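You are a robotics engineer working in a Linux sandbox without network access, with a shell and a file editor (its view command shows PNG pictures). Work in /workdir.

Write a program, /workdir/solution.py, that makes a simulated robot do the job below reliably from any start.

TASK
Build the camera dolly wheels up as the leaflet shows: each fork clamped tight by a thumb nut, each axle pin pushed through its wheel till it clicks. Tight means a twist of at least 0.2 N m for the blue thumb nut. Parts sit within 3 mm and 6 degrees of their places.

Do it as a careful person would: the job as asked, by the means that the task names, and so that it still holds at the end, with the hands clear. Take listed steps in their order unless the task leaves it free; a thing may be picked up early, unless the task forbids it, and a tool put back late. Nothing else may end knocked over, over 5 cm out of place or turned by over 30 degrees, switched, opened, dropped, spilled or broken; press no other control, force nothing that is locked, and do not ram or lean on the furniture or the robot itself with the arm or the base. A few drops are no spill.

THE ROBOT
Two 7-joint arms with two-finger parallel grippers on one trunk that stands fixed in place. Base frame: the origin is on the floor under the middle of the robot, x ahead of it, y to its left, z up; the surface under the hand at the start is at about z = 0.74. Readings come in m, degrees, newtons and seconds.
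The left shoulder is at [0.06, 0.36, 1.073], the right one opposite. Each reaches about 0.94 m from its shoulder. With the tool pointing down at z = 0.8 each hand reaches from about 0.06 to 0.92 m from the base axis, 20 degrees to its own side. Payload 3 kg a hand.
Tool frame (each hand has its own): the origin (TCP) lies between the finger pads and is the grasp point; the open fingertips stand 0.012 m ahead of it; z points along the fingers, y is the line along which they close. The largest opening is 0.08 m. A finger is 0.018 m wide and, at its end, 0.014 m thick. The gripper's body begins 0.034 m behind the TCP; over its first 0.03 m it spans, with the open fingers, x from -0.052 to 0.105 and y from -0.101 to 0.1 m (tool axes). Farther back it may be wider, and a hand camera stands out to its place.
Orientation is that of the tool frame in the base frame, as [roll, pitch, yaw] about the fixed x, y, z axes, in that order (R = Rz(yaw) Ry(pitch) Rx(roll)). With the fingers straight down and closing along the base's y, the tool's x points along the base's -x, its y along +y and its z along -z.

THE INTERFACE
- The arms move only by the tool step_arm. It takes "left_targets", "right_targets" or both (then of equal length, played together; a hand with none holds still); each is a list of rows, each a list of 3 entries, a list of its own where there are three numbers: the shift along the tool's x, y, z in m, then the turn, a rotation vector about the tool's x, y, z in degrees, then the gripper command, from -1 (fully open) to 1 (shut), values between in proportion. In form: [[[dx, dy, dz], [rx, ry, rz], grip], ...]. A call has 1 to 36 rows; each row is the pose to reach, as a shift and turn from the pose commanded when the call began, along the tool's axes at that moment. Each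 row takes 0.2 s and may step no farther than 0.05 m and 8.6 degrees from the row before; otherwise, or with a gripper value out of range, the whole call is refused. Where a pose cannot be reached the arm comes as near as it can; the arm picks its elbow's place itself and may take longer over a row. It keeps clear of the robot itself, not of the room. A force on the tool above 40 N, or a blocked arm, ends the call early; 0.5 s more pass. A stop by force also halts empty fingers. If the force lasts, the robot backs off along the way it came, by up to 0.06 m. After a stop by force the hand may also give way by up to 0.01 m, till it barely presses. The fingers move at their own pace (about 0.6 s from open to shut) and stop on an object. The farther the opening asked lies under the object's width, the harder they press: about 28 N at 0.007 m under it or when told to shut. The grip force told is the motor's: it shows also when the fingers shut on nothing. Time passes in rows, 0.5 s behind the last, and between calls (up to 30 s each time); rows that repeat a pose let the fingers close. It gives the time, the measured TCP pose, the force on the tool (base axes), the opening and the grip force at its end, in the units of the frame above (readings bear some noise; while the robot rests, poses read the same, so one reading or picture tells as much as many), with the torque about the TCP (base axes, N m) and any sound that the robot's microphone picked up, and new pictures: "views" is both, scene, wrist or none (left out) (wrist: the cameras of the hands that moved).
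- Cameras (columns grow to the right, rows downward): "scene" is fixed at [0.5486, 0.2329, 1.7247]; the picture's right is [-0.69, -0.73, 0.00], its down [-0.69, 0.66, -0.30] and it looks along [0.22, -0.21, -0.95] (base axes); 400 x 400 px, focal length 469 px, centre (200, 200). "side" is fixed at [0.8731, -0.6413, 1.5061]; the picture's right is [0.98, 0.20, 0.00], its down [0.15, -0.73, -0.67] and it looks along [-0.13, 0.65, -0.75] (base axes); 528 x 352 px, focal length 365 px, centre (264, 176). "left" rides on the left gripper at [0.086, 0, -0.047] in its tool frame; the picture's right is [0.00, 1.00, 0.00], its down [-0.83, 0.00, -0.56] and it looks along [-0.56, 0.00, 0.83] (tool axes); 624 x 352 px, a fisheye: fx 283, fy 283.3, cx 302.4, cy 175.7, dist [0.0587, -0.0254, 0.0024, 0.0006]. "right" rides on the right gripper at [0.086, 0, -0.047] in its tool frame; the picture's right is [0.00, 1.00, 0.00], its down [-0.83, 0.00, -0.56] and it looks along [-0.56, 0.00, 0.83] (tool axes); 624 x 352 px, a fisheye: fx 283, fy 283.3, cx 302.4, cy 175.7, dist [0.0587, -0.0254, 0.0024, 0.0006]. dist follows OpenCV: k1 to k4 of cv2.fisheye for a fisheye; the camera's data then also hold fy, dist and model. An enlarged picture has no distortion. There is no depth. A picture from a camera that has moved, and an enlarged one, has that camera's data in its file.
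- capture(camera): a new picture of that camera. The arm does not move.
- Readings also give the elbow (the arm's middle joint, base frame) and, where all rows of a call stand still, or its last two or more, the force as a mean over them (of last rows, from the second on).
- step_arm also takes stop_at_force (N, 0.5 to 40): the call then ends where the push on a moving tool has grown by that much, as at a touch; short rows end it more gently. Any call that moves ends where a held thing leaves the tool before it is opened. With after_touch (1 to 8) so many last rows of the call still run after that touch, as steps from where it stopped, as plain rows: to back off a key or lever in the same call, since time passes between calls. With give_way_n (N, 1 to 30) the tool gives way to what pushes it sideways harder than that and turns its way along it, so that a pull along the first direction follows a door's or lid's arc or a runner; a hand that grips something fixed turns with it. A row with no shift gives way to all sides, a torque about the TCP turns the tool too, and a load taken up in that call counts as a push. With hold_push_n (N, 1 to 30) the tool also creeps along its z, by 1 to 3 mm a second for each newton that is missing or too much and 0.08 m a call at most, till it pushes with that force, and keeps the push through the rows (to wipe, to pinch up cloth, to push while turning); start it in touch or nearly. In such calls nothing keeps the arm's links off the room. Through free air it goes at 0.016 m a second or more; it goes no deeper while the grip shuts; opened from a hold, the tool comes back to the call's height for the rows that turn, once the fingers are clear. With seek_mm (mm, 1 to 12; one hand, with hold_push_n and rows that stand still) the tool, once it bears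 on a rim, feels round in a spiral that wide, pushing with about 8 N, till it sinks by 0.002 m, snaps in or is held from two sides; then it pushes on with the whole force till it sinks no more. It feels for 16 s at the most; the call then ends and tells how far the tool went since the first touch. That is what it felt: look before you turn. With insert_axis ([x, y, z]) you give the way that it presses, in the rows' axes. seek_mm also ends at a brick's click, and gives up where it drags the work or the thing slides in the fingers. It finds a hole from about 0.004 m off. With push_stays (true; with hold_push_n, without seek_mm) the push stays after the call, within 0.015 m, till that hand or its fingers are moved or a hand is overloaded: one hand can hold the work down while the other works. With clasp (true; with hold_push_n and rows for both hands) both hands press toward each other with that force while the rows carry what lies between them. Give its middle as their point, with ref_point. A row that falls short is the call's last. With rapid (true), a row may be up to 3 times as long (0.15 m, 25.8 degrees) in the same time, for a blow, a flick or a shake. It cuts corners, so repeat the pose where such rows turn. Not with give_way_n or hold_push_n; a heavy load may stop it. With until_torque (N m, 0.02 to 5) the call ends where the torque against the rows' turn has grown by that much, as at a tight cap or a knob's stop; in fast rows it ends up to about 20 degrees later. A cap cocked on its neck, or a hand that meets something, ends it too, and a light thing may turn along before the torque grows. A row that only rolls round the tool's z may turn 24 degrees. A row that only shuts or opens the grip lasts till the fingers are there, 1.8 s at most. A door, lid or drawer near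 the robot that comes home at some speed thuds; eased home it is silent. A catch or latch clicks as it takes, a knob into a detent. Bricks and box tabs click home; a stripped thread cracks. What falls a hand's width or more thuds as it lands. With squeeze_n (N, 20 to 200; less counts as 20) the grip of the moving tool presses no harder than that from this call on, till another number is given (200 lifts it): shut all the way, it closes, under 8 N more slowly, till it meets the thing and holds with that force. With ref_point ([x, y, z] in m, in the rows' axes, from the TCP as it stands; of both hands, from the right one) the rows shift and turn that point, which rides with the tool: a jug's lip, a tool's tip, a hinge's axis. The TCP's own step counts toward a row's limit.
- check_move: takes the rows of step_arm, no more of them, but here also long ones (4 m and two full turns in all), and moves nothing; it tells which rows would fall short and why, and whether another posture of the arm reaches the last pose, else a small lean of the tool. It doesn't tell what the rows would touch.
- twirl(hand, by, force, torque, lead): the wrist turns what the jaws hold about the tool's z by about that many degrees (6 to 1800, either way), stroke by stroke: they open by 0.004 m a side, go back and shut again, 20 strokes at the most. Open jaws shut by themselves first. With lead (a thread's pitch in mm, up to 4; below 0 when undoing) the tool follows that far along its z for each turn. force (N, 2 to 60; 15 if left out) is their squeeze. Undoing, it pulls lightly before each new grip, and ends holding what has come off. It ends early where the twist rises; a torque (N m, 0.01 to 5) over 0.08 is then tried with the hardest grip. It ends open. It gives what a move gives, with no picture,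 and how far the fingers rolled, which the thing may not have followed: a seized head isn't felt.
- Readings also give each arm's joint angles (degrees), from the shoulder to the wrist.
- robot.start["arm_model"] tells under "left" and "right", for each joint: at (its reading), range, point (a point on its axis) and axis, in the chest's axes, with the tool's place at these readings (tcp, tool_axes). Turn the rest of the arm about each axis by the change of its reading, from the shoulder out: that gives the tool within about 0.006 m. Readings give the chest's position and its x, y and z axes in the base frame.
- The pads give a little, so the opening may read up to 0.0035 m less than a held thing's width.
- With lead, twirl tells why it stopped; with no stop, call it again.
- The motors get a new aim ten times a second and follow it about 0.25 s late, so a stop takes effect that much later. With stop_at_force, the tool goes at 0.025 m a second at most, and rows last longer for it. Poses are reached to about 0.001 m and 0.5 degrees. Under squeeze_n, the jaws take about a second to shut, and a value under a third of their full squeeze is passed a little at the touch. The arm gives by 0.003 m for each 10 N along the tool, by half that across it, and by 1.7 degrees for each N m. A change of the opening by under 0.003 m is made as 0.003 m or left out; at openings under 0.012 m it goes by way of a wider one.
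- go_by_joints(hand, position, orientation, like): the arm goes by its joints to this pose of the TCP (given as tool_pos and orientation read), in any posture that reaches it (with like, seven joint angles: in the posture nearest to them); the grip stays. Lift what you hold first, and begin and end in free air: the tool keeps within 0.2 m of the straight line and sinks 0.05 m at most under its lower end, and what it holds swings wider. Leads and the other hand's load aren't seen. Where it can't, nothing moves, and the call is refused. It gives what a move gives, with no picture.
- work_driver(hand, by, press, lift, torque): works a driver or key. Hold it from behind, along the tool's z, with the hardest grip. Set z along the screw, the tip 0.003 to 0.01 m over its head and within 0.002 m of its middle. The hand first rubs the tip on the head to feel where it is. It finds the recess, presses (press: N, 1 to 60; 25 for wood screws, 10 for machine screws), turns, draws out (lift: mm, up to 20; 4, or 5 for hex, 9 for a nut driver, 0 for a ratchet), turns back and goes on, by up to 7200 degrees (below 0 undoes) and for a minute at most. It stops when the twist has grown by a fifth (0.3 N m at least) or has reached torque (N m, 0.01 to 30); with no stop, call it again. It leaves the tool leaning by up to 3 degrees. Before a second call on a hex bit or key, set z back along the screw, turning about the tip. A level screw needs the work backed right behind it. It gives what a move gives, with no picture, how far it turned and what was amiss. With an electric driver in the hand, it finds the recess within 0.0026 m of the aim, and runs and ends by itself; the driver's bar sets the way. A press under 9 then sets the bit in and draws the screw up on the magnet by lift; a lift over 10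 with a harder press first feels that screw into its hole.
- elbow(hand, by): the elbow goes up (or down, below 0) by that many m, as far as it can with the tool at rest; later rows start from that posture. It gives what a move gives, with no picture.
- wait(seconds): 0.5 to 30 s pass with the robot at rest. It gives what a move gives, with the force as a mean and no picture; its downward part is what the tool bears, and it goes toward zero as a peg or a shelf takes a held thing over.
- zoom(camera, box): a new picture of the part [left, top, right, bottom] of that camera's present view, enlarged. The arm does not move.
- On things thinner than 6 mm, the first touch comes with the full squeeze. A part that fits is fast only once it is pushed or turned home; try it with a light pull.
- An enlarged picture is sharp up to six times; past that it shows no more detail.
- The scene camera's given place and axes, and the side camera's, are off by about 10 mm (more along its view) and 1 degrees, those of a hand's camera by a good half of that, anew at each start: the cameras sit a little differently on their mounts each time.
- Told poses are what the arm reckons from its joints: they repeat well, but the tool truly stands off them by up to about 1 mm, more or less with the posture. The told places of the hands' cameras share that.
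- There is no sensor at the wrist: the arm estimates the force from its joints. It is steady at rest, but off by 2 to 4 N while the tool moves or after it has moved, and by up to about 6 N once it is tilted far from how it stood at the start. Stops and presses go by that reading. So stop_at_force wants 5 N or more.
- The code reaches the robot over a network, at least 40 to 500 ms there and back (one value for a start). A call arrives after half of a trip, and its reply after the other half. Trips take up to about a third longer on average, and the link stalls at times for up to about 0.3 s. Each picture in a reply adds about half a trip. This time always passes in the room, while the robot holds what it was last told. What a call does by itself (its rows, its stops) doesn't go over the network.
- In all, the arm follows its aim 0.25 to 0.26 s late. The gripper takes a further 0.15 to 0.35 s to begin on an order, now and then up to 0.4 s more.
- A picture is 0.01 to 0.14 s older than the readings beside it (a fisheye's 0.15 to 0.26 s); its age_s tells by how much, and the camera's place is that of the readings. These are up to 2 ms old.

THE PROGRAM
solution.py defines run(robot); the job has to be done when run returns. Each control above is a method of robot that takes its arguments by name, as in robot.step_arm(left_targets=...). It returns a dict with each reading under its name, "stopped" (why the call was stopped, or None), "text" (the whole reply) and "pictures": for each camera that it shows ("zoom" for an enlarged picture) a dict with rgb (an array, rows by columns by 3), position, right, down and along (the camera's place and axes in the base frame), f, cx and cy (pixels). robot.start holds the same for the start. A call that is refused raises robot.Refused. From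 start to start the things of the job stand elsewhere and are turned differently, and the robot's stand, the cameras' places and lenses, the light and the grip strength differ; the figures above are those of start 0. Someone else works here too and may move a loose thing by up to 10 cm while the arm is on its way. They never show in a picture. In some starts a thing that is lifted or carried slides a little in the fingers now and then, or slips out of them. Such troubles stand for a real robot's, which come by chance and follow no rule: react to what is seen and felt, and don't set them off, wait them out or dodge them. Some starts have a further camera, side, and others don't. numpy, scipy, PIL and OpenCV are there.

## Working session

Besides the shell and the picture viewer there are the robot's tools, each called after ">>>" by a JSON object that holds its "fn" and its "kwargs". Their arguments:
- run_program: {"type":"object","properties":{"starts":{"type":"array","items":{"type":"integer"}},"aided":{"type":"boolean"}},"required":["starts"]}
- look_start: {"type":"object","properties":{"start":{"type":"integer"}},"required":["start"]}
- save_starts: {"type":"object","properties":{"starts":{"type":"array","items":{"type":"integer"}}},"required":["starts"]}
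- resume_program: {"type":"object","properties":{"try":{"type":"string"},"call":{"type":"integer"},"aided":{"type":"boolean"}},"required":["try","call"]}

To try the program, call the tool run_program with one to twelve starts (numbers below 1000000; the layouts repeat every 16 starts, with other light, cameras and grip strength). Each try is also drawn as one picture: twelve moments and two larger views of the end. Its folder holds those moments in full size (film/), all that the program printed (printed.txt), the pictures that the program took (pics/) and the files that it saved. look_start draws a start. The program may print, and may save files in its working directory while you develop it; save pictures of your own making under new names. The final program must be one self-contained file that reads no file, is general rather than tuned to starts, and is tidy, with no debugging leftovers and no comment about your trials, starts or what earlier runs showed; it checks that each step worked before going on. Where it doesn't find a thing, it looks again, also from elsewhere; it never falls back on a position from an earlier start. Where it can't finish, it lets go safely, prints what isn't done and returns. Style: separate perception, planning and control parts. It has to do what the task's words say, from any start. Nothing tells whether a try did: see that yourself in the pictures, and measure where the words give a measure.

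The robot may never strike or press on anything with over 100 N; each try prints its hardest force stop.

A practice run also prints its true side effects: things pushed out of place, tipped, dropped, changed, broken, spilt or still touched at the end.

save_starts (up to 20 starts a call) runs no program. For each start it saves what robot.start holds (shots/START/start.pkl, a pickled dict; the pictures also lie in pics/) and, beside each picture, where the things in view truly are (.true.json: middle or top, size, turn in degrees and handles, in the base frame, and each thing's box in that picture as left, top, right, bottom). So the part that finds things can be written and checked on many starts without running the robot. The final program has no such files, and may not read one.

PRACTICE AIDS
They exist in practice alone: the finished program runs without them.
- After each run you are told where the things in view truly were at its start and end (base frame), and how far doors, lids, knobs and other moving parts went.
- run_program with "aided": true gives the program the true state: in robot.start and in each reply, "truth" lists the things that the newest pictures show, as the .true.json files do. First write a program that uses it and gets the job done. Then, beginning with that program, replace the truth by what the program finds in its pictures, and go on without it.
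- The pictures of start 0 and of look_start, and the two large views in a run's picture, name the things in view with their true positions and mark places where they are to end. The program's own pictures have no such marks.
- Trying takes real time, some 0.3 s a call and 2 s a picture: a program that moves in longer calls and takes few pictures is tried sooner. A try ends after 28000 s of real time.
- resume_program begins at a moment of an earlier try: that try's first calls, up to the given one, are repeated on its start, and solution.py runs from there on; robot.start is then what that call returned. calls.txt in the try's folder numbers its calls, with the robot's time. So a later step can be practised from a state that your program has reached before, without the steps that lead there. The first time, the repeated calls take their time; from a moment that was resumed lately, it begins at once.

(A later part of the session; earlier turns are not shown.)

```bash
cd /workdir && cat src/20_vision.py src/25_find.py
```

```text
# ----------------------------------------------------------------------------------------------
# Perception: laying a shape on the edges of a picture
# ----------------------------------------------------------------------------------------------

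# How far each of a pose's six axes may stray in a fit.
RESTING = (30.0, 30.0, 0.3, 0.1, 0.1, 30.0)
LEVEL = (30.0, 30.0, 10.0, 1.0, 1.0, 30.0)
FREE = (20.0, 20.0, 20.0, 15.0, 15.0, 15.0)

DIRECTIONS = 8


def lens_project(lens, local):
    """Pixels of points given in a camera's own frame."""
    if "dist" not in lens:
        return local[..., :2] / np.maximum(local[..., 2:], 1.0) * lens["f"] + (lens["cx"], lens["cy"])
    off_axis = np.linalg.norm(local[..., :2], axis=-1, keepdims=True) + 1e-9
    angle = np.arctan2(off_axis, local[..., 2:])
    bent = angle * (1 + sum(k * angle ** (2 * n + 2) for n, k in enumerate(lens["dist"])))
    return local[..., :2] / off_axis * bent * (lens["f"], lens["fy"]) + (lens["cx"], lens["cy"])


class View:
    """A hand camera's picture, with the tool's pose, the camera's mount and what may hide a part."""

    def __init__(self, picture, tool, mount, opening):
        self.lens, self.rgb, self.tool = picture, picture["rgb"], tool
        self.remount(mount)
        self.blockers = [(gripper_shape(opening), tool)]
        smooth = cv2.GaussianBlur(self.rgb.astype(np.float32), (0, 0), 0.8)
        red, green, blue = cv2.split(np.log(smooth + 14.0))
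        tone = cv2.merge([(red + green + blue) / 3, 0.9 * (red - green), 0.9 * (blue - green)])
        self.slopes = [cv2.Sobel(tone, cv2.CV_32F, *order, scale=1 / 8) for order in ((1, 0), (0, 1))]
        self.grain = 0.002 + float(np.median(np.sqrt((self.slopes[0] ** 2 + self.slopes[1] ** 2).sum(2))))
        red, green, blue = cv2.split(np.log(smooth + 6.0))
        self.colours = {"nut": (blue - red > 0.5) & (blue - green > 0.15) & (green - red > 0.08),
                        "wheel": (green - red > 0.25) & (green - blue > 0.12),
                        "pin": (red - green > 0.55) & (red - green > 2.2 * (green - blue))}
        self._maps = {}

    def remount(self, mount):
        self.camera = self.tool @ mount
        self._to_camera = inverse(self.camera)

    def behind(self, things):
        """The same view, knowing that these things hide what lies behind them."""
        view = copy.copy(self)
        view.blockers = self.blockers + [(SHAPES[kind], frame) for kind, frame in things]
        return view

    def without(self, things):
        """The same view with the edges and the colour of these things wiped, so that they pass for no other."""
        view = self.behind(things)
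        kept = np.ones(self.rgb.shape[:2], np.uint8)
        view.colours = {kind: mask.astype(np.uint8) for kind, mask in self.colours.items()}
        for kind, frame in things:
            pixels = np.rint(self.outline(SHAPES[kind], frame, blocked=False)[1]).astype(np.int32)
            for pixel in pixels.tolist():
                cv2.circle(kept, pixel, int(1.5 + 1.8 * self.scale(frame[:3, 3])), 0, -1)
            if kind in view.colours:
                cv2.fillConvexPoly(view.colours[kind], cv2.convexHull(pixels), 0)
        view.colours = {kind: mask * kept for kind, mask in view.colours.items()}
        view.slopes, view._maps = [slope * kept[..., None] for slope in self.slopes], {}
        return view

    def project(self, points):
        return lens_project(self.lens, apply(self._to_camera, points))

    def inside(self, pixels, border=3):
        return ((pixels >= border) & (pixels < np.array(self.rgb.shape[1::-1]) - border)).all(-1)

    def scale(self, point):
        """Pixels per mm near a point."""
        return self.lens["f"] / np.linalg.norm(point - self.camera[:3, 3])

    def on_plane(self, pixels, height):
        """Where the rays of pixels meet a level plane."""
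        flat = (np.asarray(pixels, float) - (self.lens["cx"], self.lens["cy"])) / self.lens["f"]
        rays, eye = np.c_[flat, np.ones(len(flat))] @ self.camera[:3, :3].T, self.camera[:3, 3]
        return eye + rays * (height - eye[2]) / np.minimum(rays[:, 2:], -0.05)

    def unblocked(self, points):
        free = np.ones(len(points), bool)
        for shape, frame in self.blockers:
            back = inverse(frame)
            free &= ~shape.hides(apply(back, points), apply(back, self.camera[:3, 3]), 0.4)
        return free

    def outline(self, shape, frame, rough=False, blocked=True):
        """The shape's edge points that show, in its own frame, with their pixels and normals."""
        eye = apply(inverse(frame), self.camera[:3, 3])
        points, tangents = shape.sketch(eye) if rough else shape.outline(eye)
        world = apply(frame, points)
        pixels = self.project(world)
        run = self.project(apply(frame, points + tangents)) - pixels
        keep = np.linalg.norm(run, axis=1) > 0.25 * self.scale(frame[:3, 3])
        if blocked:
            keep &= self.inside(pixels) & self.unblocked(world)
        return points[keep], pixels[keep], unit(run[keep])[:, ::-1] * (1, -1)

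    def edge_maps(self, slack):
        """For each direction, how clearly an edge lies across it within so many pixels."""
        if slack not in self._maps:
            angles = np.pi * np.arange(DIRECTIONS) / DIRECTIONS
            xx, xy, yy = ((a * b).sum(2) for a, b in itertools.combinations_with_replacement(self.slopes, 2))
            across = [np.sqrt(np.abs(c * c * xx + 2 * c * s * xy + s * s * yy)).astype(np.float32)
                      for c, s in zip(np.cos(angles), np.sin(angles))]
            disc = cv2.getStructuringElement(cv2.MORPH_ELLIPSE, (2 * slack + 1,) * 2)
            maps = []
            for k in range(DIRECTIONS):
                clear = np.maximum(across[k] - 1.3 * across[k - DIRECTIONS // 2], 0) ** 2
                maps.append(cv2.blur(cv2.dilate(clear / (clear + (3 * self.grain) ** 2), disc), (3, 3)))
            maps = np.array(maps) - 0.5 * np.mean(maps, axis=0)
            maps[:, [0, -1], :] = maps[:, :, [0, -1]] = 0.1
            self._maps[slack] = maps
        return self._maps[slack]

    def nearest_edges(self, pixels, normals, span):
        """For each pixel the offset along its normal to the likeliest edge, and that edge's clearness."""
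        steps = np.arange(-np.ceil(span) - 1, np.ceil(span) + 1.1, 0.5)
        spots = (pixels[:, None] + steps[:, None] * normals[:, None]).astype(np.float32)
        sx, sy = (cv2.remap(slope, spots, None, cv2.INTER_CUBIC, borderMode=cv2.BORDER_REPLICATE)
                  for slope in self.slopes)
        nx, ny = normals[:, 0, None, None], normals[:, 1, None, None]
        across, along = np.linalg.norm(sx * nx + sy * ny, axis=2), np.linalg.norm(sx * ny - sy * nx, axis=2)
        before, centre, after = across[:, :-2], across[:, 1:-1], across[:, 2:]
        clear = np.maximum(centre - along[:, 1:-1], 0) * ((centre >= before) & (centre > after))
        merit = np.sqrt(clear) * np.exp(-0.5 * (steps[1:-1] / (0.7 * span)) ** 2)
        best = np.arange(len(pixels)), merit.argmax(1)
        fraction = (before - after)[best] / (2 * (before - 2 * centre + after)[best] - 1e-9)
        clearness = clear[best] ** 2 / (clear[best] ** 2 + (2.5 * self.grain) ** 2)
        return steps[1:-1][best[1]] + 0.5 * np.clip(fraction, -1, 1), clearness


def best_shift(view, shape, frame, axes, half, step, blocked=True):
    """The score and the pose of the shape's best shift along two axes, on a grid."""
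    points, pixels, normals = view.outline(shape, frame, rough=True, blocked=blocked)
    world = apply(frame, points)
    if view.inside(pixels).sum() < 12:
        return -1.0, frame
    maps = view.edge_maps(max(1, int(round(0.5 * step * view.scale(frame[:3, 3])))))
    line = np.arange(-(half // step), half // step + 1) * step
    shifts = np.stack(np.meshgrid(line, line), axis=-1).reshape(-1, 2)
    rates = np.stack([view.project(world + axis) - pixels for axis in axes], axis=-1)
    columns, rows = np.rint(pixels[..., None] + rates @ shifts.T).astype(int).transpose(1, 0, 2)
    bins = np.rint(np.arctan2(normals[:, 1], normals[:, 0]) / np.pi * DIRECTIONS).astype(int) % DIRECTIONS
    scores = maps[bins[:, None], rows.clip(0, maps.shape[1] - 1), columns.clip(0, maps.shape[2] - 1)].mean(0)
    return scores.max(), shifted(frame, shifts[scores.argmax()] @ np.array(axes))


def leaders(scored, count, same=partial(within, distance=5.0, angle=11.0)):
    """The best few of the scored poses that differ from one another."""
    best = []
    for score, frame in sorted(scored, key=lambda entry: -entry[0]):
        if not any(same(frame, other) for _, other in best):
            best.append((score, frame))
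            if len(best) == count:
                break
    return best


def edge_equations(view, shape, frame, span):
    """Weighted rows and right sides that tie a step of the pose to the edges seen."""
    points, pixels, normals = view.outline(shape, frame)
    if len(points) < 8:
        return np.zeros((0, 6)), np.zeros(0)
    scale = view.scale(frame[:3, 3])
    span = max(span * scale, 1.5)
    offsets, clearness = view.nearest_edges(pixels, normals, span)
    pull = np.stack([((view.project(apply(frame, points + 0.1 * axis)) - pixels) * normals).sum(1) / 0.1
                     for axis in (X, Y, Z)], axis=1)
    weights = np.sqrt(clearness / (1 + (offsets / (0.4 * span)) ** 2) ** 2) / max(0.6 * scale, 1.5)
    return np.hstack([pull, np.radians(np.cross(points, pull))]) * weights[:, None], offsets * weights


def support(view, shape, frame):
    """The share of the shape's outline that edges in the picture bear out."""
    _, pixels, normals = view.outline(shape, frame)
    if len(pixels) < 20:
        return 0.0
    slack = max(0.45 * view.scale(frame[:3, 3]), 0.9)
    offsets, clearness = view.nearest_edges(pixels, normals, 1.5 * slack)
    return float(np.mean(clearness * np.exp(-0.5 * (offsets / slack) ** 4)))


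def fit(view, shape, start, spread, spans=(2.5, 2.0, 1.5, 1.0, 0.8, 0.6, 0.6)):
    """The support and the pose that lays the outline on edges, sought within ever smaller spans."""
    frame, spread = start, np.array(spread, float)
    for span in spans:
        rows, sides = edge_equations(view, shape, frame, span)
        rows, sides = np.vstack([rows, np.diag(1 / spread)]), np.r_[sides, difference(frame, start) / spread]
        frame = nudged(frame, np.linalg.lstsq(rows, sides, rcond=None)[0])
    return support(view, shape, frame), frame


# ----------------------------------------------------------------------------------------------
# Perception: finding parts in a view
# ----------------------------------------------------------------------------------------------

WORK_AREA = ((545.0, -520.0), (965.0, 460.0))
TILE = 44.0

# How well an outline must be borne out for a glimpse, a sighting and a plain sighting.
GLIMPSED = 0.33
SEEN = 0.42
PLAIN = 0.65

# Heights over the table and turns of things as they are laid out; rolls and pitches of fallen ones.
REST_Z = {"deck": 0.0, "fork": 0.0, "nut": 0.0, "wheel": 31.0, "pin": 15.5}
YAWS = {"deck": range(0, 180, 4), "fork": range(0, 360, 10), "nut": [0], "wheel": range(0, 180, 10),
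        "pin": range(0, 360, 12)}
TILTS = {"fork": [*itertools.product((-20, 0, 20), (-15, 0, 15)), (45, 0), (-45, 0), (0, 35), (0, -35),
                  (90, 0), (-90, 0), (0, 90), (180, 0), (180, -34)],
         "nut": [(0, pitch) for pitch in (0, 25, 55, 90, 120, 155, 180)],
         "wheel": [(0, pitch) for pitch in (0, 20, 45, 70, 90)],
         "pin": [(0, pitch) for pitch in (-50, -25, -5, 15, 45, 90)]}

COLOUR_SPOTS = {"nut": [(9 * c, 9 * s, z) for c, s in ((1, 0), (0, 1), (-1, 0), (0, -1)) for z in (7, 10, 13)],
                "wheel": [(x, 22 * np.sin(a), 22 * np.cos(a)) for x in (-5, 5) for a in np.arange(10) * np.pi / 5],
                "pin": [(x, y, z) for x in (4, 9, 14) for y in (-3, 3) for z in (-3, 3)]}
GLARE = 200
FORK_TAIL = SHAPES["fork"].around((0, 0, 0), 38.0)

# How far a held part may stray from where it was gripped: by its weight alone, and in any way that the pads allow.
SAGGING = {"fork": (0.7, 2, 10, 15, 0.7, 0.7), "nut": (0.12, 0.7, 10, 0.7, 5, 0.01),
           "wheel": (0.7, 0.15, 10, 0.01, 0.7, 0.7), "pin": (0.12, 0.7, 10, 0.01, 15, 0.7)}
SLIDING = {"fork": (0.7, 10, 10, 15, 0.7, 0.7), "nut": (10, 0.7, 10, 0.7, 15, 0.01),
           "wheel": (0.7, 10, 10, 0.01, 0.7, 0.7), "pin": (10, 0.7, 10, 0.01, 15, 0.7)}

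NOMINAL_MOUNT = pose((86.0, 0.0, -47.5), rotation=np.column_stack(
    [Y, unit(np.array([-0.8275, 0, -0.5615])), unit(np.array([-0.5615, 0, 0.8275]))]))
MOUNT_SPREAD = np.array([6.0, 6.0, 6.0, 0.7, 0.7, 0.7])


def overlap(kind, first, second):
    """Whether two poses are too near for two parts of a kind."""
    return np.linalg.norm(middle(kind, first) - middle(kind, second)) < 0.5 * RADII[kind] + 12


def in_work_area(places):
    return np.all((places[..., :2] >= WORK_AREA[0]) & (places[..., :2] <= WORK_AREA[1]), axis=-1)


def at_rest(kind, frame):
    """The pose of a thing that lies there as it is laid out."""
    return pose((*frame[:2, 3], TABLE_Z + REST_Z[kind]), yaw_of(frame))


def is_at_rest(kind, frame):
    return np.abs(difference(frame, at_rest(kind, frame))).max() < 0.6


def shows_colour(view, kind, frame):
    """Whether a part shows its kind's colour there, if it has one."""
    if kind not in COLOUR_SPOTS:
        return True
    pixels = view.project(apply(frame, COLOUR_SPOTS[kind]))
    columns, rows = pixels[view.inside(pixels)].astype(int).T
    glaring = view.rgb[rows, columns].min(-1) >= GLARE
    return view.colours[kind][rows, columns].sum() > 0.2 * (len(pixels) - glaring.sum())


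def shown_share(view, kind, frame):
    """How much of a part's outline lies in the picture, hidden by nothing."""
    whole, shown = (len(view.outline(SHAPES[kind], frame, True, blocked)[0]) for blocked in (False, True))
    return shown / max(whole, 1)


def tiles(view, kind):
    """Places of the work area, a tile apart, that the view shows and where a part of this kind may lie."""
    if kind in COLOUR_SPOTS:
        pixels = np.argwhere(view.colours[kind][::2, ::2])[:, ::-1] * 2
        spots = np.vstack([view.on_plane(pixels, TABLE_Z + height) for height in (10, 35)])
        cells, counts = np.unique(np.round(spots[in_work_area(spots), :2] / TILE), axis=0, return_counts=True)
        return cells[counts >= 8] * TILE
    places = np.array(list(itertools.product(*(np.arange(low, high, TILE) for low, high in zip(*WORK_AREA)))))
    pixels = view.project(np.c_[places, np.full(len(places), TABLE_Z)])
    return places[view.inside(pixels, border=110 if kind == "deck" else 25)]


def rest_lies(kind):
    """The poses of a thing as it is laid out, its middle over the origin."""
    centred = pose(np.multiply(MIDDLES[kind], (-1, -1, 0)))
    return [pose((TABLE_Z + REST_Z[kind]) * Z, yaw) @ centred for yaw in YAWS[kind]]


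def fallen_lies(kind):
    """The poses of a part that has fallen on the table or on something low, its middle over the origin."""
    tilts = [turn(pitch * Y) @ turn(roll * X) @ pose(np.negative(MIDDLES[kind])) for roll, pitch in TILTS[kind]]
    heights = (6,) if kind == "fork" else (3, 22)
    return [pose((TABLE_Z + height - lowest(kind, tilt)) * Z, yaw) @ tilt
            for tilt in tilts for height in heights for yaw in range(0, 360, 12)]


def matches(view, kind, places, lies, spread, count):
    """Scored poses of parts of a kind that lie near these places in one of these ways, best first."""
    shape, found = SHAPES[kind], []
    scored = [best_shift(view, shape, shifted(lie, (*place, 0)), (X, Y), 0.56 * TILE, 3.5, blocked=False)
              for place in places for lie in lies]
    for _, start in leaders(scored, 3 * count):
        score, frame = fit(view, shape, start, spread, (4, 3, 3, 2.5, 2, 1.5, 1, 1))
        if kind == "fork":
            score = min(score, 1.4 * support(view, FORK_TAIL, frame))
        if (in_work_area(middle(kind, frame)) and -12 < lowest(kind, frame) - TABLE_Z < 60
                and shows_colour(view, kind, frame) and shown_share(view, kind, frame) > 0.6):
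            found.append((score, frame))
    return leaders(found, count, partial(overlap, kind))


def detect(view, kind, spread=RESTING, count=5):
    """Scored poses of the things of a kind that lie as they are laid out, best first."""
    return matches(view, kind, tiles(view, kind), rest_lies(kind), spread, count)


def detect_stray(view, kind, known, spot):
    """Scored poses of a part that is none of the known things, however it lies near a spot."""
    known = [(other, *fit(view, SHAPES[other], frame, LEVEL)) for other, frame in known
             if view.inside(view.project(middle(other, frame)), border=-80)]
    view = view.without([(other, frame) for other, score, frame in known if score >= GLIMPSED])
    found, places = detect(view, kind, count=2), tiles(view, kind)
    if kind == "fork":
        if found and found[0][0] >= PLAIN + 0.1:
            return found
        places = places[np.linalg.norm(places - spot[:2], axis=1) < 105]
    fallen = matches(view, kind, places, fallen_lies(kind), FREE, 8)
    return found + [(score - 0.04, frame) for score, frame in fallen]


def relocate(view, shape, frame, pivot, spread=RESTING, slack=14.0):
    """The support and the pose of a thing near where it is expected, maybe turned a little about a pivot."""
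    best = fit(view, shape, frame, spread)
    if best[0] < PLAIN:
        starts = [pose(pivot, yaw) @ pose(-pivot) @ frame for yaw in range(-15, 16, 3)]
        scored = [best_shift(view, shape, start, (X, Y), slack, 1.5) for start in starts]
        best = best_of([best] + [fit(view, shape, start, spread) for _, start in leaders(scored, 3)])
    return best


def held_pose(view, kind, frame):
    """The support and the pose of a part in the fingers, where it may have slid and swung."""
    shape = SHAPES[kind]
    sagged, starts = fit(view, shape, frame, SAGGING[kind]), [frame]
    if sagged[0] < PLAIN + 0.1:
        swings = [0] if kind == "wheel" else range(-30, 31, 5)
        swung = [view.tool @ turn(swing * Y) @ inverse(view.tool) @ frame for swing in swings]
        scored = [best_shift(view, shape, start, view.tool[:3, [0, 2]].T, 14.0, 1.5) for start in swung]
        starts += [start for _, start in leaders(scored, 4)]
    slid = best_of(fit(view, shape, start, SLIDING[kind]) for start in starts)
    return slid if slid[0] > sagged[0] + 0.12 else sagged


def along_its_way(view, kind, seat, axis, length):
    """The support of a part that lies somewhere along an axis from a seat, and its step from that seat."""
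    spread = np.r_[0.7 + 5 * np.abs(axis), np.ones(3)]
    score, frame = best_of(fit(view, SHAPES[kind], seat @ pose(way * axis), spread, (1.5, 1.2, 0.8, 0.6, 0.6))
                           for way in np.arange(0, length + 1, 2.0))
    return score * shows_colour(view, kind, frame), difference(seat, frame)


def solve_mount(sightings):
    """The camera's mount, the pose of a fork on the table that it saw from several sides, and the misfit."""
    marks = [(view, *view.outline(SHAPES["fork"], frame, rough=True)[:2], view.scale(frame[:3, 3]))
             for view, frame in sightings]
    first = sightings[0][1]

    def poses(step):
        return nudged(NOMINAL_MOUNT, step[:6]), pose((*step[6:8], TABLE_Z), step[8])

    def misfits(step):
        mount, fork = poses(step)
        errors = [(lens_project(view.lens, apply(inverse(view.tool @ mount) @ fork, points)) - pixels).ravel() / scale
                  for view, points, pixels, scale in marks]
        return np.concatenate([0.6 * step[:6] / MOUNT_SPREAD] + errors)

    result = least_squares(misfits, np.r_[np.zeros(6), first[:2, 3], yaw_of(first)])
    return *poses(result.x), np.sqrt(np.mean(result.fun ** 2))
```

```bash
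cd /workdir && cat src/30_planning.py src/32_grasps.py src/35_drag.py
```

```text
# ----------------------------------------------------------------------------------------------
# Planning: what the arms reach and what is known of the table
# ----------------------------------------------------------------------------------------------

SHOULDER = (60.0, 360.0, 1073.0)
WRIST_BACK = 207.0
WRIST_ASIDE = 88.0
ARM_SPAN = 703.0
ROLL_MIDDLE = -45.0
ROLL_SPAN = 150.0
MOST_INWARD = 26.0

STEPS = ("fork", "nut", "wheel", "pin")
SEATS = {"fork": pose(), "nut": pose((0, 0, NUT_SEAT_Z)), "wheel": pose((SLOT_X, 0, AXLE_Z)),
         "pin": pose((WALLS[-1], 0, AXLE_Z))}

# The room that a rack takes round a part that it holds: along x, along y, and its height.
RACKS = {"wheel": ((-28, 28), (-34, 34), 22), "pin": ((-62, 46), (-30, 30), 0)}


class Reach:
    """Which tool poses an arm can take, and lines between them that keep its wrist in range."""

    def __init__(self, sign):
        self.sign = sign
        self.shoulder = np.array(SHOULDER) * (1, sign, 1)

    def excess(self, tool):
        """By how much a pose lies too far out; negative if it is within reach."""
        offset = tool[:3, 3] - WRIST_BACK * tool[:3, 2] - self.shoulder
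        along = offset @ tool[:3, 2]
        return np.hypot(along, np.linalg.norm(offset - along * tool[:3, 2]) - WRIST_ASIDE) - ARM_SPAN

    def middle_heading(self, tool):
        return bearing(tool[:3, 3] - self.shoulder) + self.sign * ROLL_MIDDLE

    def roll(self, tool):
        """The wrist's roll from the middle of its range, counted like a heading."""
        return wrapped(heading_of(tool) - self.middle_heading(tool))

    def twist(self, tool):
        """How far the hand is turned from looking straight out from the shoulder."""
        return abs(self.roll(tool) + self.sign * ROLL_MIDDLE)

    def allows(self, *tools):
        for tool in tools:
            outward, sideways, _ = np.degrees(tool[:3, 2] @ pose(yaw=bearing(tool[:3, 3] - self.shoulder))[:3, :3])
            if self.excess(tool) > 0 or outward < -MOST_INWARD or abs(self.roll(tool)) > ROLL_SPAN - abs(sideways):
                return False
        return True

    def path(self, corners, stride):
        """Poses along lines through the corners, bent inward where reach ends, in steps that the robot takes."""
        poses = []
        for start, end in zip(corners[:-1], corners[1:]):
            first, last = (self.middle_heading(tool) + self.roll(tool) for tool in (start, end))
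            tilt_from, tilt_to = inverse(pose(start[:3, 3], first)) @ start, inverse(pose(end[:3, 3], last)) @ end
            tilt, shift = difference(tilt_from, tilt_to), end[:3, 3] - start[:3, 3]
            angle = abs(last - first) + np.linalg.norm(tilt)
            count = int(np.ceil(max(np.linalg.norm(shift) / stride, angle / 8.3) - 1e-6))
            farthest = max(0.0, self.excess(start), self.excess(end))
            for share in np.arange(1, count + 1) / max(count, 1):
                tool = pose(start[:3, 3] + share * shift, first + share * (last - first))
                tool = tool @ nudged(tilt_from, share * tilt)
                inward = unit((self.shoulder - tool[:3, 3]) * (1, 1, 0))
                poses.append(shifted(tool, max(0.0, self.excess(tool) - farthest) * inward))
        return poses or [corners[-1]]


class Site:
    """One corner of the deck: the kinds of part mounted there, and whether the next is set on already."""

    def __init__(self, end, side):
        self.offset = pose((end * STUD_AT[0], side * STUD_AT[1], DECK_TOP), 0 if end > 0 else 180)
        self.landmarks = SHAPES["deck"].around(apply(self.offset, 25 * X), 62.0)
        self.name = ("near " if side > 0 else "far ") + ("left" if end > 0 else "right")
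        self.parts = []
        self.begun = False


class Bench:
    """What is known of the things on the table."""

    def __init__(self):
        self.deck = None
        self.sites = [Site(end, side) for side in (1, -1) for end in (1, -1)]
        self.loose = {kind: [] for kind in STEPS}
        self.racked = []
        self.vanished = []
        self.failed_poses = []

    def seat(self, site, kind="fork"):
        return self.deck @ site.offset @ SEATS[kind]

    def due(self, kind):
        """The sites that are ready for a part of this kind."""
        return [site for site in self.sites if len(site.parts) == STEPS.index(kind)]

    def lacks(self, kind):
        """Whether fewer parts of a kind are known than are still needed."""
        return len(self.loose[kind]) < sum(kind not in site.parts and not site.begun for site in self.sites)

    def mounted(self):
        return [(kind, self.seat(site, kind)) for site in self.sites for kind in site.parts]

    def things(self, without=None):
        """The kinds and poses of all that is known, but for one loose part."""
        loose = [(kind, part) for kind in STEPS for part in self.loose[kind] if part is not without]
        return [("deck", self.deck)] + self.mounted() + loose

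    def knows(self, kind, part):
        return any(other == kind and overlap(kind, part, frame) for other, frame in self.things())

    def letdowns(self, kind, part):
        """How often a close look has not borne out a part that seemed to lie there."""
        return sum(other == kind and overlap(kind, part, frame) for other, frame in self.vanished)

    def failures(self, tool):
        """How often the hand has come to grief at about this pose."""
        return sum(within(failed, tool, 12.0, 25.0) for failed in self.failed_poses)

    def note(self, kind, part):
        self.loose[kind].append(part)
        if kind in RACKS and is_at_rest(kind, part):
            self.racked.append((kind, part))

    def site_holding(self, kind, part):
        """The site on whose stud this nut sits or in whose fork this pin sticks, if any."""
        for site in self.due(kind) if kind in ("nut", "pin") else []:
            seat, axis = self.seat(site, kind), 2 if kind == "nut" else 0
            offset = difference(seat, part)[:3]
            if (seat[:3, axis] @ part[:3, axis] > 0.95 and -6 < offset[axis] < (14 if kind == "nut" else 30)
                    and np.linalg.norm(np.delete(offset, axis)) < 8):
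                return site
        return None

    def forget(self, kind, part, gone=False):
        """Strikes a loose part off the list, and the rack round it if it is gone from its place."""
        self.loose[kind] = [other for other in self.loose[kind] if other is not part]
        self.racked = [entry for entry in self.racked if not (gone and entry[1] is part)]

    def rack_points(self):
        points = [np.zeros((0, 3))]
        for kind, part in self.racked:
            xs, ys, top = RACKS[kind]
            grid = itertools.product(np.linspace(*xs, 11), np.linspace(*ys, 9), [top - REST_Z[kind]])
            points.append(apply(part, list(grid)))
        return np.vstack(points)

    def obstacles(self, without=None):
        """Points on everything but one loose part."""
        points = [apply(frame, SHAPES[kind].points) for kind, frame in self.things(without)]
        return np.vstack(points + [self.rack_points()])


# ----------------------------------------------------------------------------------------------
# Planning: grasps and moves
# ----------------------------------------------------------------------------------------------

# A grip is the tool's pose in a part's frame. These are the ones with which the parts are mounted.
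GRIPS = {"fork": [tool_pose((SLOT_X, 0, 30.0), heading) for heading in (90, -90)],
         "nut": [tool_pose((0, 0, z), 0) for z in (16.0, 18.5)],
         "wheel": [tool_pose((0, 0, 23.0), heading) for heading in (90, -90)],
         "pin": [tool_pose((PIN_HEAD / 2, 0, z), 180) for z in (6.5, 8.0)]}
WIDTHS = {"fork": 30.0, "nut": 25.0, "wheel": 18.0, "pin": 15.0}
SEAT_YAWS = {"fork": (0,), "nut": (90, -90), "wheel": (0, 180), "pin": (0,)}
HOVERS = {"fork": (-34, 0, -22), "nut": (-12, 0, -24), "wheel": (-22, 0, -42), "pin": (-35, 0, -48)}

# Where a toppled part can be pinched: the point, the line along which the fingers close, the width.
PINCHES = {"fork": [((SLOT_X, 0, z), X, 30.0) for z in (18, 30)] + [((x, 0, 2), Y, 38.0) for x in (12, 26)],
           "nut": [((0, 0, 10), Y, 25.0)],
           "wheel": [((0, 0, 12), X, 18.0), ((0, 0, 0), Y, 50.0)],
           "pin": [((PIN_HEAD / 2, 0, 0), Y, 15.0)]}

HAND_BOXES = [((-52, -101, -110), (52, 101, -34)), ((0, -35, -80), (105, 35, -34))]
GAPE = 13.0
LOOK_HEIGHT = 62.0
MOST_LEAN = 45

Grasp = namedtuple("Grasp", "cost tool grip width")


def hand_boxes(width):
    """The room that the hand takes when it is opened for a thing of this width."""
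    return np.array(gripper_shape(width + GAPE).boxes + HAND_BOXES, float)


def hand_bottom(tool, width):
    return tool[2, 3] + (hand_boxes(width) * tool[2, :3]).min(1).sum(1).min()


def clearance(tool, width, obstacles):
    """The least room between the open hand and the obstacles."""
    points = apply(inverse(tool), obstacles)
    points = points[np.abs(points).max(1) < 135]
    gaps = [np.maximum(np.maximum(low - points, points - high), 0) for low, high in hand_boxes(width)]
    return np.linalg.norm(gaps, axis=2).min(initial=25.0)


def spins(kind, part):
    """The poses of a part that cannot be told from this one."""
    if kind == "fork":
        return [part]
    axis = part[:3, 2 if kind == "nut" else 0]
    level = unit(np.cross(Z, axis) + 1e-6 * np.cross(axis, X))
    if kind == "nut":
        first = pose(part[:3, 3], rotation=np.column_stack([np.cross(level, axis), level, axis]))
        return [first @ pose(yaw=angle) for angle in range(0, 360, 15)]
    first = pose(part[:3, 3], rotation=np.column_stack([axis, level, np.cross(axis, level)]))
    near_top = np.arange(-MOST_LEAN, MOST_LEAN + 1, 5 if kind == "wheel" else 2.5)
    return [first @ turn(angle * X) for angle in (near_top if abs(axis[2]) < 0.3 else range(0, 360, 15))]


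def tilt_of(kind, part):
    """How far a part is tipped from the way that it is mounted."""
    upright = part[2, 2] if kind in ("fork", "nut") else np.hypot(part[2, 1], part[2, 2])
    return np.degrees(np.arccos(np.clip(upright, -1, 1)))


def can_approach(reach, tool):
    return reach.allows(tool, tool @ pose(-LOOK_HEIGHT * Z), shifted(tool, 32 * Z))


def grasp_cost(bench, reach, tool, room):
    """What speaks against a grasp: little room, a leaning or twisted hand, and having failed before."""
    return 0.5 * max(0, 10 - room) ** 2 + lean_of(tool) / 2 + reach.twist(tool) / 30 + 40 * bench.failures(tool)


def mounting_grasps(bench, reach, kind, part):
    """The grasps of a loose part with which it can be mounted straight away."""
    obstacles, floor, width, grasps = bench.obstacles(part), lowest(kind, part), WIDTHS[kind], []
    for spun, grip in itertools.product(spins(kind, part), GRIPS[kind]):
        tool, shallow = spun @ grip, grip[2, 3] - GRIPS[kind][0][2, 3]
        if lean_of(tool) < MOST_LEAN + 1 and can_approach(reach, tool) and hand_bottom(tool, width) > floor - 1.2:
            room = clearance(tool, width, obstacles)
            if room >= 2:
                grasps.append(Grasp(grasp_cost(bench, reach, tool, room) + 12 * shallow, tool, grip, width))
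    return grasps


def laying(kind, grip, width):
    """How a held part is laid down most nearly upright: the cost, the tool's lean and its height."""
    options = []
    for lean in range(-MOST_LEAN - 10, MOST_LEAN + 1, 5):
        tool = tool_pose((0, 0, 0), 0, lean)
        part = tool @ inverse(grip)
        bottom = lowest(kind, part)
        drop = max(0.0, bottom - hand_bottom(tool, width) + 1.5)
        options.append((tilt_of(kind, part) + 3 * drop + (lean / 20) ** 2, lean, TABLE_Z - bottom + drop))
    return cheapest(options)


def pinch_poses(kind, part):
    """Tool poses that pinch a part however it lies, clear of what it lies on, each with the width."""
    floor = lowest(kind, part) + 2.0
    for spun, (point, line, width), sign in itertools.product(spins(kind, part), PINCHES[kind], (1, -1)):
        across = sign * spun[:3, :3] @ line
        if abs(across[2]) > 0.35 or (kind == "wheel" and width < 20 and spun[2, 2] < 0.995):
            continue
        down = unit(across[2] * across - Z)
        plumb = pose(apply(spun, point), rotation=np.column_stack([np.cross(across, down), across, down]))
        for lean in (-50, -40, -30, -15, 0, 15, 25, 30, 35):
            tool = plumb @ turn(-lean * Y)
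            rise = max(0.0, floor - hand_bottom(tool, width))
            if rise * abs(tool[2, 0]) < 7.5 and rise * abs(tool[2, 2]) < 10:
                yield shifted(tool, rise * Z), width


def righting_grasps(bench, reach, kind, part):
    """The grasps of a loose part with which it can be laid down elsewhere, as upright as may be."""
    obstacles, grasps = np.vstack([bench.obstacles(part), apply(part, SHAPES[kind].points)]), []
    for tool, width in pinch_poses(kind, part):
        if can_approach(reach, tool):
            grip, room = inverse(part) @ tool, clearance(tool, width, obstacles)
            cost = grasp_cost(bench, reach, tool, room) + 2 * laying(kind, grip, width)[0] + 60 * (room < 1)
            grasps.append(Grasp(cost, tool, grip, width))
    return grasps


def any_grasps(bench, reach, kind, part):
    return mounting_grasps(bench, reach, kind, part) or righting_grasps(bench, reach, kind, part)


def placings(reach, kind, seat, grip):
    """The turns of a part about the vertical with which an arm can bring it to its seat, each with a cost."""
    options = []
    for yaw in SEAT_YAWS[kind]:
        tool = seat @ pose(yaw=yaw) @ grip
        if reach.allows(tool, tool @ pose(HOVERS[kind])):
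            options.append((-reach.roll(tool) if kind == "nut" else reach.twist(tool), yaw))
    return options


def grasps_for(bench, reach, kind, site, grasps):
    return [grasp for grasp in grasps if placings(reach, kind, bench.seat(site, kind), grasp.grip)]


def next_move(bench, arms, kind, active):
    """The cheapest way to mount one more part of a kind: the cost, the arm, the loose part and the site."""
    moves, midline = [], bench.deck[1, 3]
    for arm, part in itertools.product(arms, bench.loose[kind]):
        grasps, place = mounting_grasps(bench, arm.reach, kind, part), middle(kind, part)
        for site in bench.due(kind):
            grasp, seat = cheapest(grasps_for(bench, arm.reach, kind, site, grasps)), bench.seat(site)[:3, 3]
            if grasp:
                across = sum(max(0, -arm.reach.sign * (spot[1] - midline)) for spot in (place, seat))
                order = abs(place[1] - midline) if kind == "fork" else 10 * (arm is not active)
                moves.append((grasp.cost + across + order + seat[0] / 20, arm, part, site))
    return cheapest(moves)


def next_shift(bench, arms, kind, parts):
    """The cheapest way to take up one of these parts so as to lay it down better: the cost, arm and part."""
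    return cheapest((grasp.cost, arm, part) for arm, part in itertools.product(arms, parts)
                    for grasp in any_grasps(bench, arm.reach, kind, part))


def spare_place(bench, arm, users):
    """The tool's pose for laying the held part on a free spot, if it can be within one of these arms' reach."""
    kind, grip, width = arm.load
    _, lean, height = laying(kind, grip, width)
    obstacles, spots, options = bench.obstacles(), [], []
    for spot in itertools.product(range(610, 881, 30), range(-420, 421, 30), [TABLE_Z]):
        room = np.linalg.norm(obstacles[:, :2] - spot[:2], axis=1).min() - RADII[kind]
        excess = min(user.reach.excess(tool_pose(spot + 20 * Z, 0)) for user in users)
        if room > 8 and not intrusion([bench.deck], [spot], 0) and arm.reach.excess(tool_pose(spot, 0)) < 0:
            way = np.linalg.norm(spot - arm.tool[:3, 3])
            spots.append((way / 8 + max(0, 55 - room) + 2 * max(0, excess + 25) + max(0, 660 - spot[0]) / 5, spot))
    for (cost, spot), heading in itertools.product(sorted(spots)[:15], range(0, 360, 30)):
        tool = tool_pose((0, 0, height), heading, lean)
        tool = shifted(tool, (spot - middle(kind, tool @ inverse(grip))) * (1, 1, 0))
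        if can_approach(arm.reach, tool):
            cramped = 0.5 * max(0, 15 - clearance(tool, width, obstacles)) ** 2
            rolled = abs(abs(arm.reach.roll(tool)) - 75) / 15
            options.append((cost + cramped + rolled + 40 * bench.failures(tool), tool))
    return cheapest(options)


# ----------------------------------------------------------------------------------------------
# Planning: drawing the deck within reach
# ----------------------------------------------------------------------------------------------

DRAG_RADIUS = 130.0
NEAREST_DECK_X = 665.0
REACH_MARGIN = 15.0
WORK_SPOTS = ((0, 0, 19), (SLOT_X, 0, 30), (WALLS[-1] + PIN_SHAFT + 20, 0, 38))

Pull = namedtuple("Pull", "cost arm site grip width shift in_the_way")


def site_excess(deck, site, arm):
    """By how much the work at a site lies beyond an arm's reach."""
    return max(arm.reach.excess(tool_pose(spot, 0)) for spot in apply(deck @ site.offset, WORK_SPOTS))


def own_arm(deck, site, arms):
    """The arm on the side to which a site's fork points."""
    return max(arms, key=lambda arm: arm.reach.sign * (deck @ site.offset)[1, 0])


def dragged(deck, site, shift, steps=5):
    """The deck's poses as it is pulled along a straight line: it swings about a stud, not about a fork."""
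    poses, stud = [], site.offset[:3, 3] * (1, 1, 0)
    for _ in range(steps):
        lever, step = deck[:3, :3] @ stud, shift / steps
        swing = np.degrees((lever[0] * step[1] - lever[1] * step[0]) / (DRAG_RADIUS ** 2 + lever @ lever))
        deck = pose(deck[:3, 3] + lever + step, yaw_of(deck) + swing * ("nut" not in site.parts)) @ pose(-stud)
        poses.append(deck)
    return poses


def intrusion(decks, points, margin):
    """How far the deck, grown by a margin, runs into a set of points."""
    depths = [(np.add(DECK_HALF, margin) - np.abs(apply(inverse(deck), points)[:, :2])).min(1) for deck in decks]
    return np.max(depths, initial=0.0)


def handles(site):
    """The grips by which the deck can be pulled at a site, and the width that they hold."""
    if "nut" not in site.parts:
        return [tool_pose((0, 0, 17.5), heading) for heading in (0, 180)], 2 * STUD_RADIUS
    return ([] if "pin" in site.parts else GRIPS["fork"]), WIDTHS["fork"]


def next_pull(bench, arms, kind):
    """The pull that best brings the sites within reach while the deck runs into little."""
    loose = [(other, part, apply(part, SHAPES[other].points[::4])) for other in STEPS for part in bench.loose[other]
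             if other not in RACKS]
    racks, pulls = bench.rack_points()[::3], []
    for site, shift in itertools.product(bench.sites, itertools.product(range(-168, 1, 12), range(-84, 85, 12))):
        shift, (grips, width) = np.r_[shift, 0.0], handles(site)
        tools = [(arm, grip, bench.seat(site) @ grip) for arm in arms for grip in grips]
        holds = [(arm.reach.twist(tool) / 60 + max(0, -arm.reach.sign * tool[1, 3]) / 10, arm, grip)
                 for arm, grip, tool in tools if arm.reach.allows(tool, shifted(tool, shift))]
        decks = dragged(bench.deck, site, shift) if holds else None
        if not holds or decks[-1][0, 3] < NEAREST_DECK_X:
            continue
        short = {other: site_excess(decks[-1], other, own_arm(decks[-1], other, arms)) + REACH_MARGIN
                 for other in bench.sites}
        if min(short[other] for other in bench.due(kind)) > 0:
            continue
        depths = [(intrusion(decks, points, 8), other, part) for other, part, points in loose]
        cost, arm, grip = cheapest(holds)
        cost += sum(25 + excess / 2 for excess in short.values() if excess > 0) + np.linalg.norm(shift) / 10
        cost += 3 * sum(depth for depth, _, _ in depths) + 10 * intrusion(decks, racks, 4)
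        cost += 0.3 * sum(intrusion(decks[-1:], points, 45) for _, _, points in loose)
        cost += 0.4 * abs(yaw_of(decks[-1]) - 90)
        pulls.append(Pull(cost, arm, site, grip, width, shift, [entry[1:] for entry in depths if entry[0] > 14]))
    return cheapest(pulls)
```

```bash
cd /workdir; cat dev/t_pd.py; cat dev/exp9.py; cat dev/harness.py; cat dev/sub.py; cat dev/wrapper.py; cat build.sh lg.sh
```

```text
from replay import *
hole=Shape(1.0); hole.ring((WALLS[-1],0,AXLE_Z),X,4.5,60)
both=Shape(1.0); both.ring((WALLS[-1],0,AXLE_Z),X,4.5,60); both.edges=np.vstack([both.edges,SHAPES['fork'].edges]); both.boxes=SHAPES['fork'].boxes
for run in ('028_start33','028_start34','028_start37','028_start38'):
    d,recs=load(run)
    rs=[r for r in recs if r['name']=='along_its_way' and r['kind']=='fork']
    log=open(d+'/log.txt').read().split('\n')
    for r in rs:
        i=[k for k,l in enumerate(log) if 'along_its_way p%d '%r['idx'] in l][0]
        miss='MISSTEST' in log[i+1]
        v=view_of(d,r); seat=r['args'][0]
        out=[]
        for sh in (hole,both):
            s,f=best_of(fit(v,sh,seat@pose(-w*X),np.r_[5.7,.7,.7,1,1,1],(1.5,1.2,.8,.6,.6)) for w in (0,2))
            out.append('%.2f (%d)'%(s,len(v.outline(sh,f)[0])))
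        print(run[-2:],r['idx'],'MISS' if miss else 'in  ','%.2f'%r['result'][0],*out)
import sys,pickle,re; sys.path.insert(0,'/workdir/dev')
import numpy as np, harness, sol as S
from sol import *
def run(robot):
    robot.start.setdefault('pictures',{}); robot.start['pictures'].setdefault('left',pickle.load(open('/workdir/shots/0/start.pkl','rb'))['pictures']['left'])
    r,done=harness.install(S,robot,249); L=S.L
    arm=Arm(r,'left'); arm.preshape(33); h0=heading_of(arm.tool)
    def truth():
        rep=robot.capture(camera='left')
        T=rep['truth']; T=T['things'] if isinstance(T,dict) else T
        return [t['yaw'] for t in T if ('nut' in t['name'] and t['centre'][2]>.755) or 'deck' in t['name']]
    def stroke(shut,step,n,tq,rapid):
        if shut: arm.jaws(0)
        a=heading_of(arm.tool)
        arm.play([np.array([0,0,0,0,0,step*(k+1)]) for k in range(n)],until_torque=tq,**({'rapid':True} if rapid else {}))
        turned=(a-heading_of(arm.tool)+10)%360-10
        hit=bool(arm.stopped); res='%.3f:%s'%(tq,'%.0f'%turned if hit else '-')
        if shut: arm.jaws(33)
        m=int(np.ceil(abs(turned)/25.7))
        if m: arm.play([np.array([0,0,0,0,0,-turned*(k+1)/m]) for k in range(m)],rapid=True)
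        return hit,res
    for step,n,rapid in((2,8,False),(6,8,False),(12,8,False),(23,8,False),(25.7,10,True)):
        for shut,lo,hi in((False,.02,.18),(True,.16,.32)):
            out=[]
            for _ in range(4):
                mid=(lo+hi)/2; hit,res=stroke(shut,step,n,mid,rapid); out.append(res)
                lo,hi=(mid,hi) if hit else (lo,mid)
            print(step,'shut' if shut else 'open','%.3f'%((lo+hi)/2),out,flush=True)
    print(truth())
    done()
"""Development wrapper: logs calls, fits and overlays of the program in dev/sol.py."""
import sys,time,pickle,os,re,traceback; sys.path.insert(0,'/workdir/dev'); sys.path.insert(0,'/workdir')
import numpy as np, cv2
np.set_printoptions(precision=1,suppress=True,linewidth=200)
def shape_key(S,shape):
    for k,s in S.SHAPES.items():
        if s is shape: return k
    return 'marks' if len(shape.rods) else 'gripper'
def state_of(job):
    b=job.bench
    return dict(deck=b.deck,sites=[(s.parts,s.begun) for s in b.sites],loose=b.loose,racked=b.racked,vanished=b.vanished,failed_poses=b.failed_poses,
        mounts=[a.mount for a in job.arms],grips=[a.grip for a in job.arms],active=job.arms.index(job.lookout.active),spots=job.spots)
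def restore(job,d):
    b=job.bench; b.deck,b.loose,b.racked,b.vanished,b.failed_poses=(d[k] for k in('deck','loose','racked','vanished','failed_poses'))
    for s,(p,g) in zip(b.sites,d['sites']): s.parts,s.begun=p,g
    for a,m,g in zip(job.arms,d['mounts'],d['grips']): a.mount,a.grip=m,g
    job.lookout.active=job.arms[d['active']]; job.spots=d['spots']
def install(S, robot, n0=0):
    from pv import draw
    log=open('log.txt','w'); st=dict(t=0,n=n0,pic=0,t0=time.time(),depth=0); recs=[]
    def L(*a): print('%6.1f #%d'%(st['t'],st['n']),*a,file=log,flush=True)
    S.L=L; S.st=st
    class R:
        start=robot.start; Refused=robot.Refused
        def __getattr__(s,name):
            f=getattr(robot,name)
            def call(**kw):
                try: r=f(**kw)
                except robot.Refused as e: L('REFUSED',name,e); raise
                st['n']+=1; st['t']=r.get('time_s',st['t'])
                if 'truth' in r: st['truth']=r['truth']
                if name!='zoom':
                    h='left' if 'left_targets' in kw or kw.get('hand')=='left' else 'right'; rows=kw.get(h+'_targets',[])
                    extra=[l for l in r['text'].split('\n') if not l.startswith(('right_','left_','chest','time_s')) and 'joints allow' not in l and not l.startswith('stopped in row')]
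                    stop=re.sub(r'stopped in row (\d+) \(\w+ hand\): the force on the tool changed.*',r'TOUCH\1',r['stopped'] or '')
                    opts=' '.join('%s=%s'%(k,v) for k,v in kw.items() if k not in('views','left_targets','right_targets','hand'))
                    o=r[h+'_orientation']; T=S.pose(rotation=S.Rotation.from_euler('xyz',o,degrees=True).as_matrix())
                    L('   ',('' if name=='step_arm' else name+' ')+h[0],len(rows),opts,np.array(r[h+'_tool_pos'])*1000,'hd%.0f/%.0f'%(S.wrapped(S.heading_of(T)),S.lean_of(T)),'F',np.array(r[h+'_force']),'Tz',r[h+'_wrist_torque'][2],'w%.1f/%.0f'%(r[h+'_width']*1000,r[h+'_grasp_force']),'j7',r[h+'_joint angles'][6],stop,' | '.join(extra))
                return r
            return call
    os.makedirs('ov',exist_ok=True); os.makedirs('states',exist_ok=True)
    look=S.Arm.look
    def look2(s,*a,**k):
        v=look(s,*a,**k); st['pic']+=1; v.idx=st['pic']; v.shared=dict(n=0,im=None); v.width=s.width
        cv2.imwrite('ov/%03d.png'%v.idx,v.rgb[...,::-1]); return v
    S.Arm.look=look2
    def wrap(name):
        f=getattr(S,name)
        def g(view,what,*a,**k):
            t=time.time(); st['depth']+=1
            try: r=f(view,what,*a,**k)
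            finally: st['depth']-=1
            if st['depth']: return r
            kind=what if isinstance(what,str) else shape_key(S,what); shape=S.SHAPES[what] if isinstance(what,str) else what
            if name.startswith('detect'):
                L(name,'p%d'%view.idx,kind,'%.1fs'%(time.time()-t),' '.join('%.2f%s/%d/t%d'%(s,S.middle(kind,x),S.yaw_of(x),S.tilt_of(kind,x)) for s,x in r)); new=[x for s,x in r if s>.4]
            elif name=='along_its_way':
                L(name,'p%d'%view.idx,kind,'%.2f'%r[0],r[1]); new=[S.nudged(a[0],r[1])]
            else:
                L(name,'p%d'%view.idx,kind,'%.2f'%r[0],S.difference(a[0],r[1]),'at',r[1][:3,3],'%.1f'%S.yaw_of(r[1]),'' if kind not in S.COLOUR_SPOTS else 'col%d'%S.shows_colour(view,kind,r[1])); new=[r[1]]
            recs.append(dict(name=name,idx=view.idx,kind=kind,shape=None if kind in S.SHAPES else (shape.edges,shape.sides),args=a,kw=k,result=r,lens={k:v for k,v in view.lens.items() if k!='rgb'},tool=view.tool,camera=view.camera,width=view.width,
                blockers=[(shape_key(S,sh),fr) for sh,fr in view.blockers[1:]]))
            im=draw(view,[(shape,x) for x in new],base=view.shared['im'],first=view.shared['n']); view.shared['n']+=len(new); view.shared['im']=im
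            cv2.imwrite('ov/%03d.jpg'%view.idx,im[...,::-1]); return r
        setattr(S,name,g)
    for n in('detect','detect_stray','relocate','held_pose','along_its_way'): wrap(n)
    sm=S.solve_mount
    def sm2(x):
        r=sm(x); L('mount',np.round(S.difference(S.NOMINAL_MOUNT,r[0]),2).tolist(),'%.2f'%r[2]); return r
    S.solve_mount=sm2
    def show(x):
        if isinstance(x,np.ndarray): return x[:3,3] if x.shape==(4,4) else x
        if isinstance(x,S.Pull): return '%s %s %s'%(x.arm.side,x.site.name,x.shift)
        if isinstance(x,float): return '%.1f'%x
        return getattr(x,'side',getattr(x,'name',x if isinstance(x,(str,int)) else ''))
    def trace(C,name):
        f=getattr(C,name)
        def g(s,*a,**k):
            if name=='advance':
                pickle.dump(state_of(s),open('states/%d.pkl'%st['n'],'wb')); pickle.dump(recs,open('recs.pkl','wb'))
                L('==== advance',[len(x.parts) for x in s.bench.sites],'deck',s.bench.deck[:2,3],'%.1f'%S.yaw_of(s.bench.deck))
            else: L('==',name,*[show(x) for x in a])
            try: r=f(s,*a,**k)
            except S.Mishap as e:
                if not getattr(e,'told',0): L('!!',name,e); e.told=1
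                raise
            if name in('pin_has_entered','calibrate','search'): L('->',name,r)
            return r
        setattr(C,name,g)
    for C in(S.Job,S.Fitter,S.Lookout):
        for n in list(vars(C)):
            if not n.startswith('_') and n not in('use','trying','note_spots','note_deck','locate_site','locate_load_and_site','hover_over','set_down','finish','look_down','refind','inspect','take','grab'): trace(C,n)
    def done():
        L('END real %.0fs pics %d'%(time.time()-st['t0'],st['pic'])); pickle.dump(recs,open('recs.pkl','wb'))
    return R(),done
def go(robot,resume=None,patch=None):
    """resume: path of a state file named by its call number."""
    import sol as S
    r,done=install(S,robot,int(os.path.basename(resume)[:-4]) if resume else 0)
    if resume:
        init=S.Job.__init__; lens=pickle.load(open('/workdir/shots/0/start.pkl','rb'))['pictures']
        def init2(s,robot): init(s,robot); restore(s,pickle.load(open(resume,'rb')))
        S.Job.__init__=init2; S.Lookout.survey=lambda s:None
        pics=robot.start.setdefault('pictures',{})
        for side in('left','right'):
            if side not in pics: pics[side]=lens[side]
    if patch: patch(S)
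    try: S.run(r)
    except Exception: S.L(traceback.format_exc()); raise
    finally: done()
def sub(f,a,b):
    f='/workdir/src/'+f if not f.startswith('/') else f
    s=open(f).read(); assert s.count(a)==1,(f,a,s.count(a)); open(f,'w').write(s.replace(a,b))
import sys; sys.path.insert(0,'/workdir/dev')
import harness
def run(robot): harness.go(robot)
#!/bin/bash
cd /workdir; cat src/[0-9]*.py > dev/sol.py; [ "$1" = "-f" ] && cp dev/sol.py solution.py; true
#!/bin/bash
# lg.sh RUN from to : compact log
sed -n "${2:-1},${3:-99999}p" /workdir/runs/$1*/log.txt | sed -E 's/stop_at_force=([0-9]+)\.?0?/sf\1/; s/the commanded pose is now the measured one//; s/ +/ /g; s/\[ /[/g' | cut -c1-${W:-190}
```

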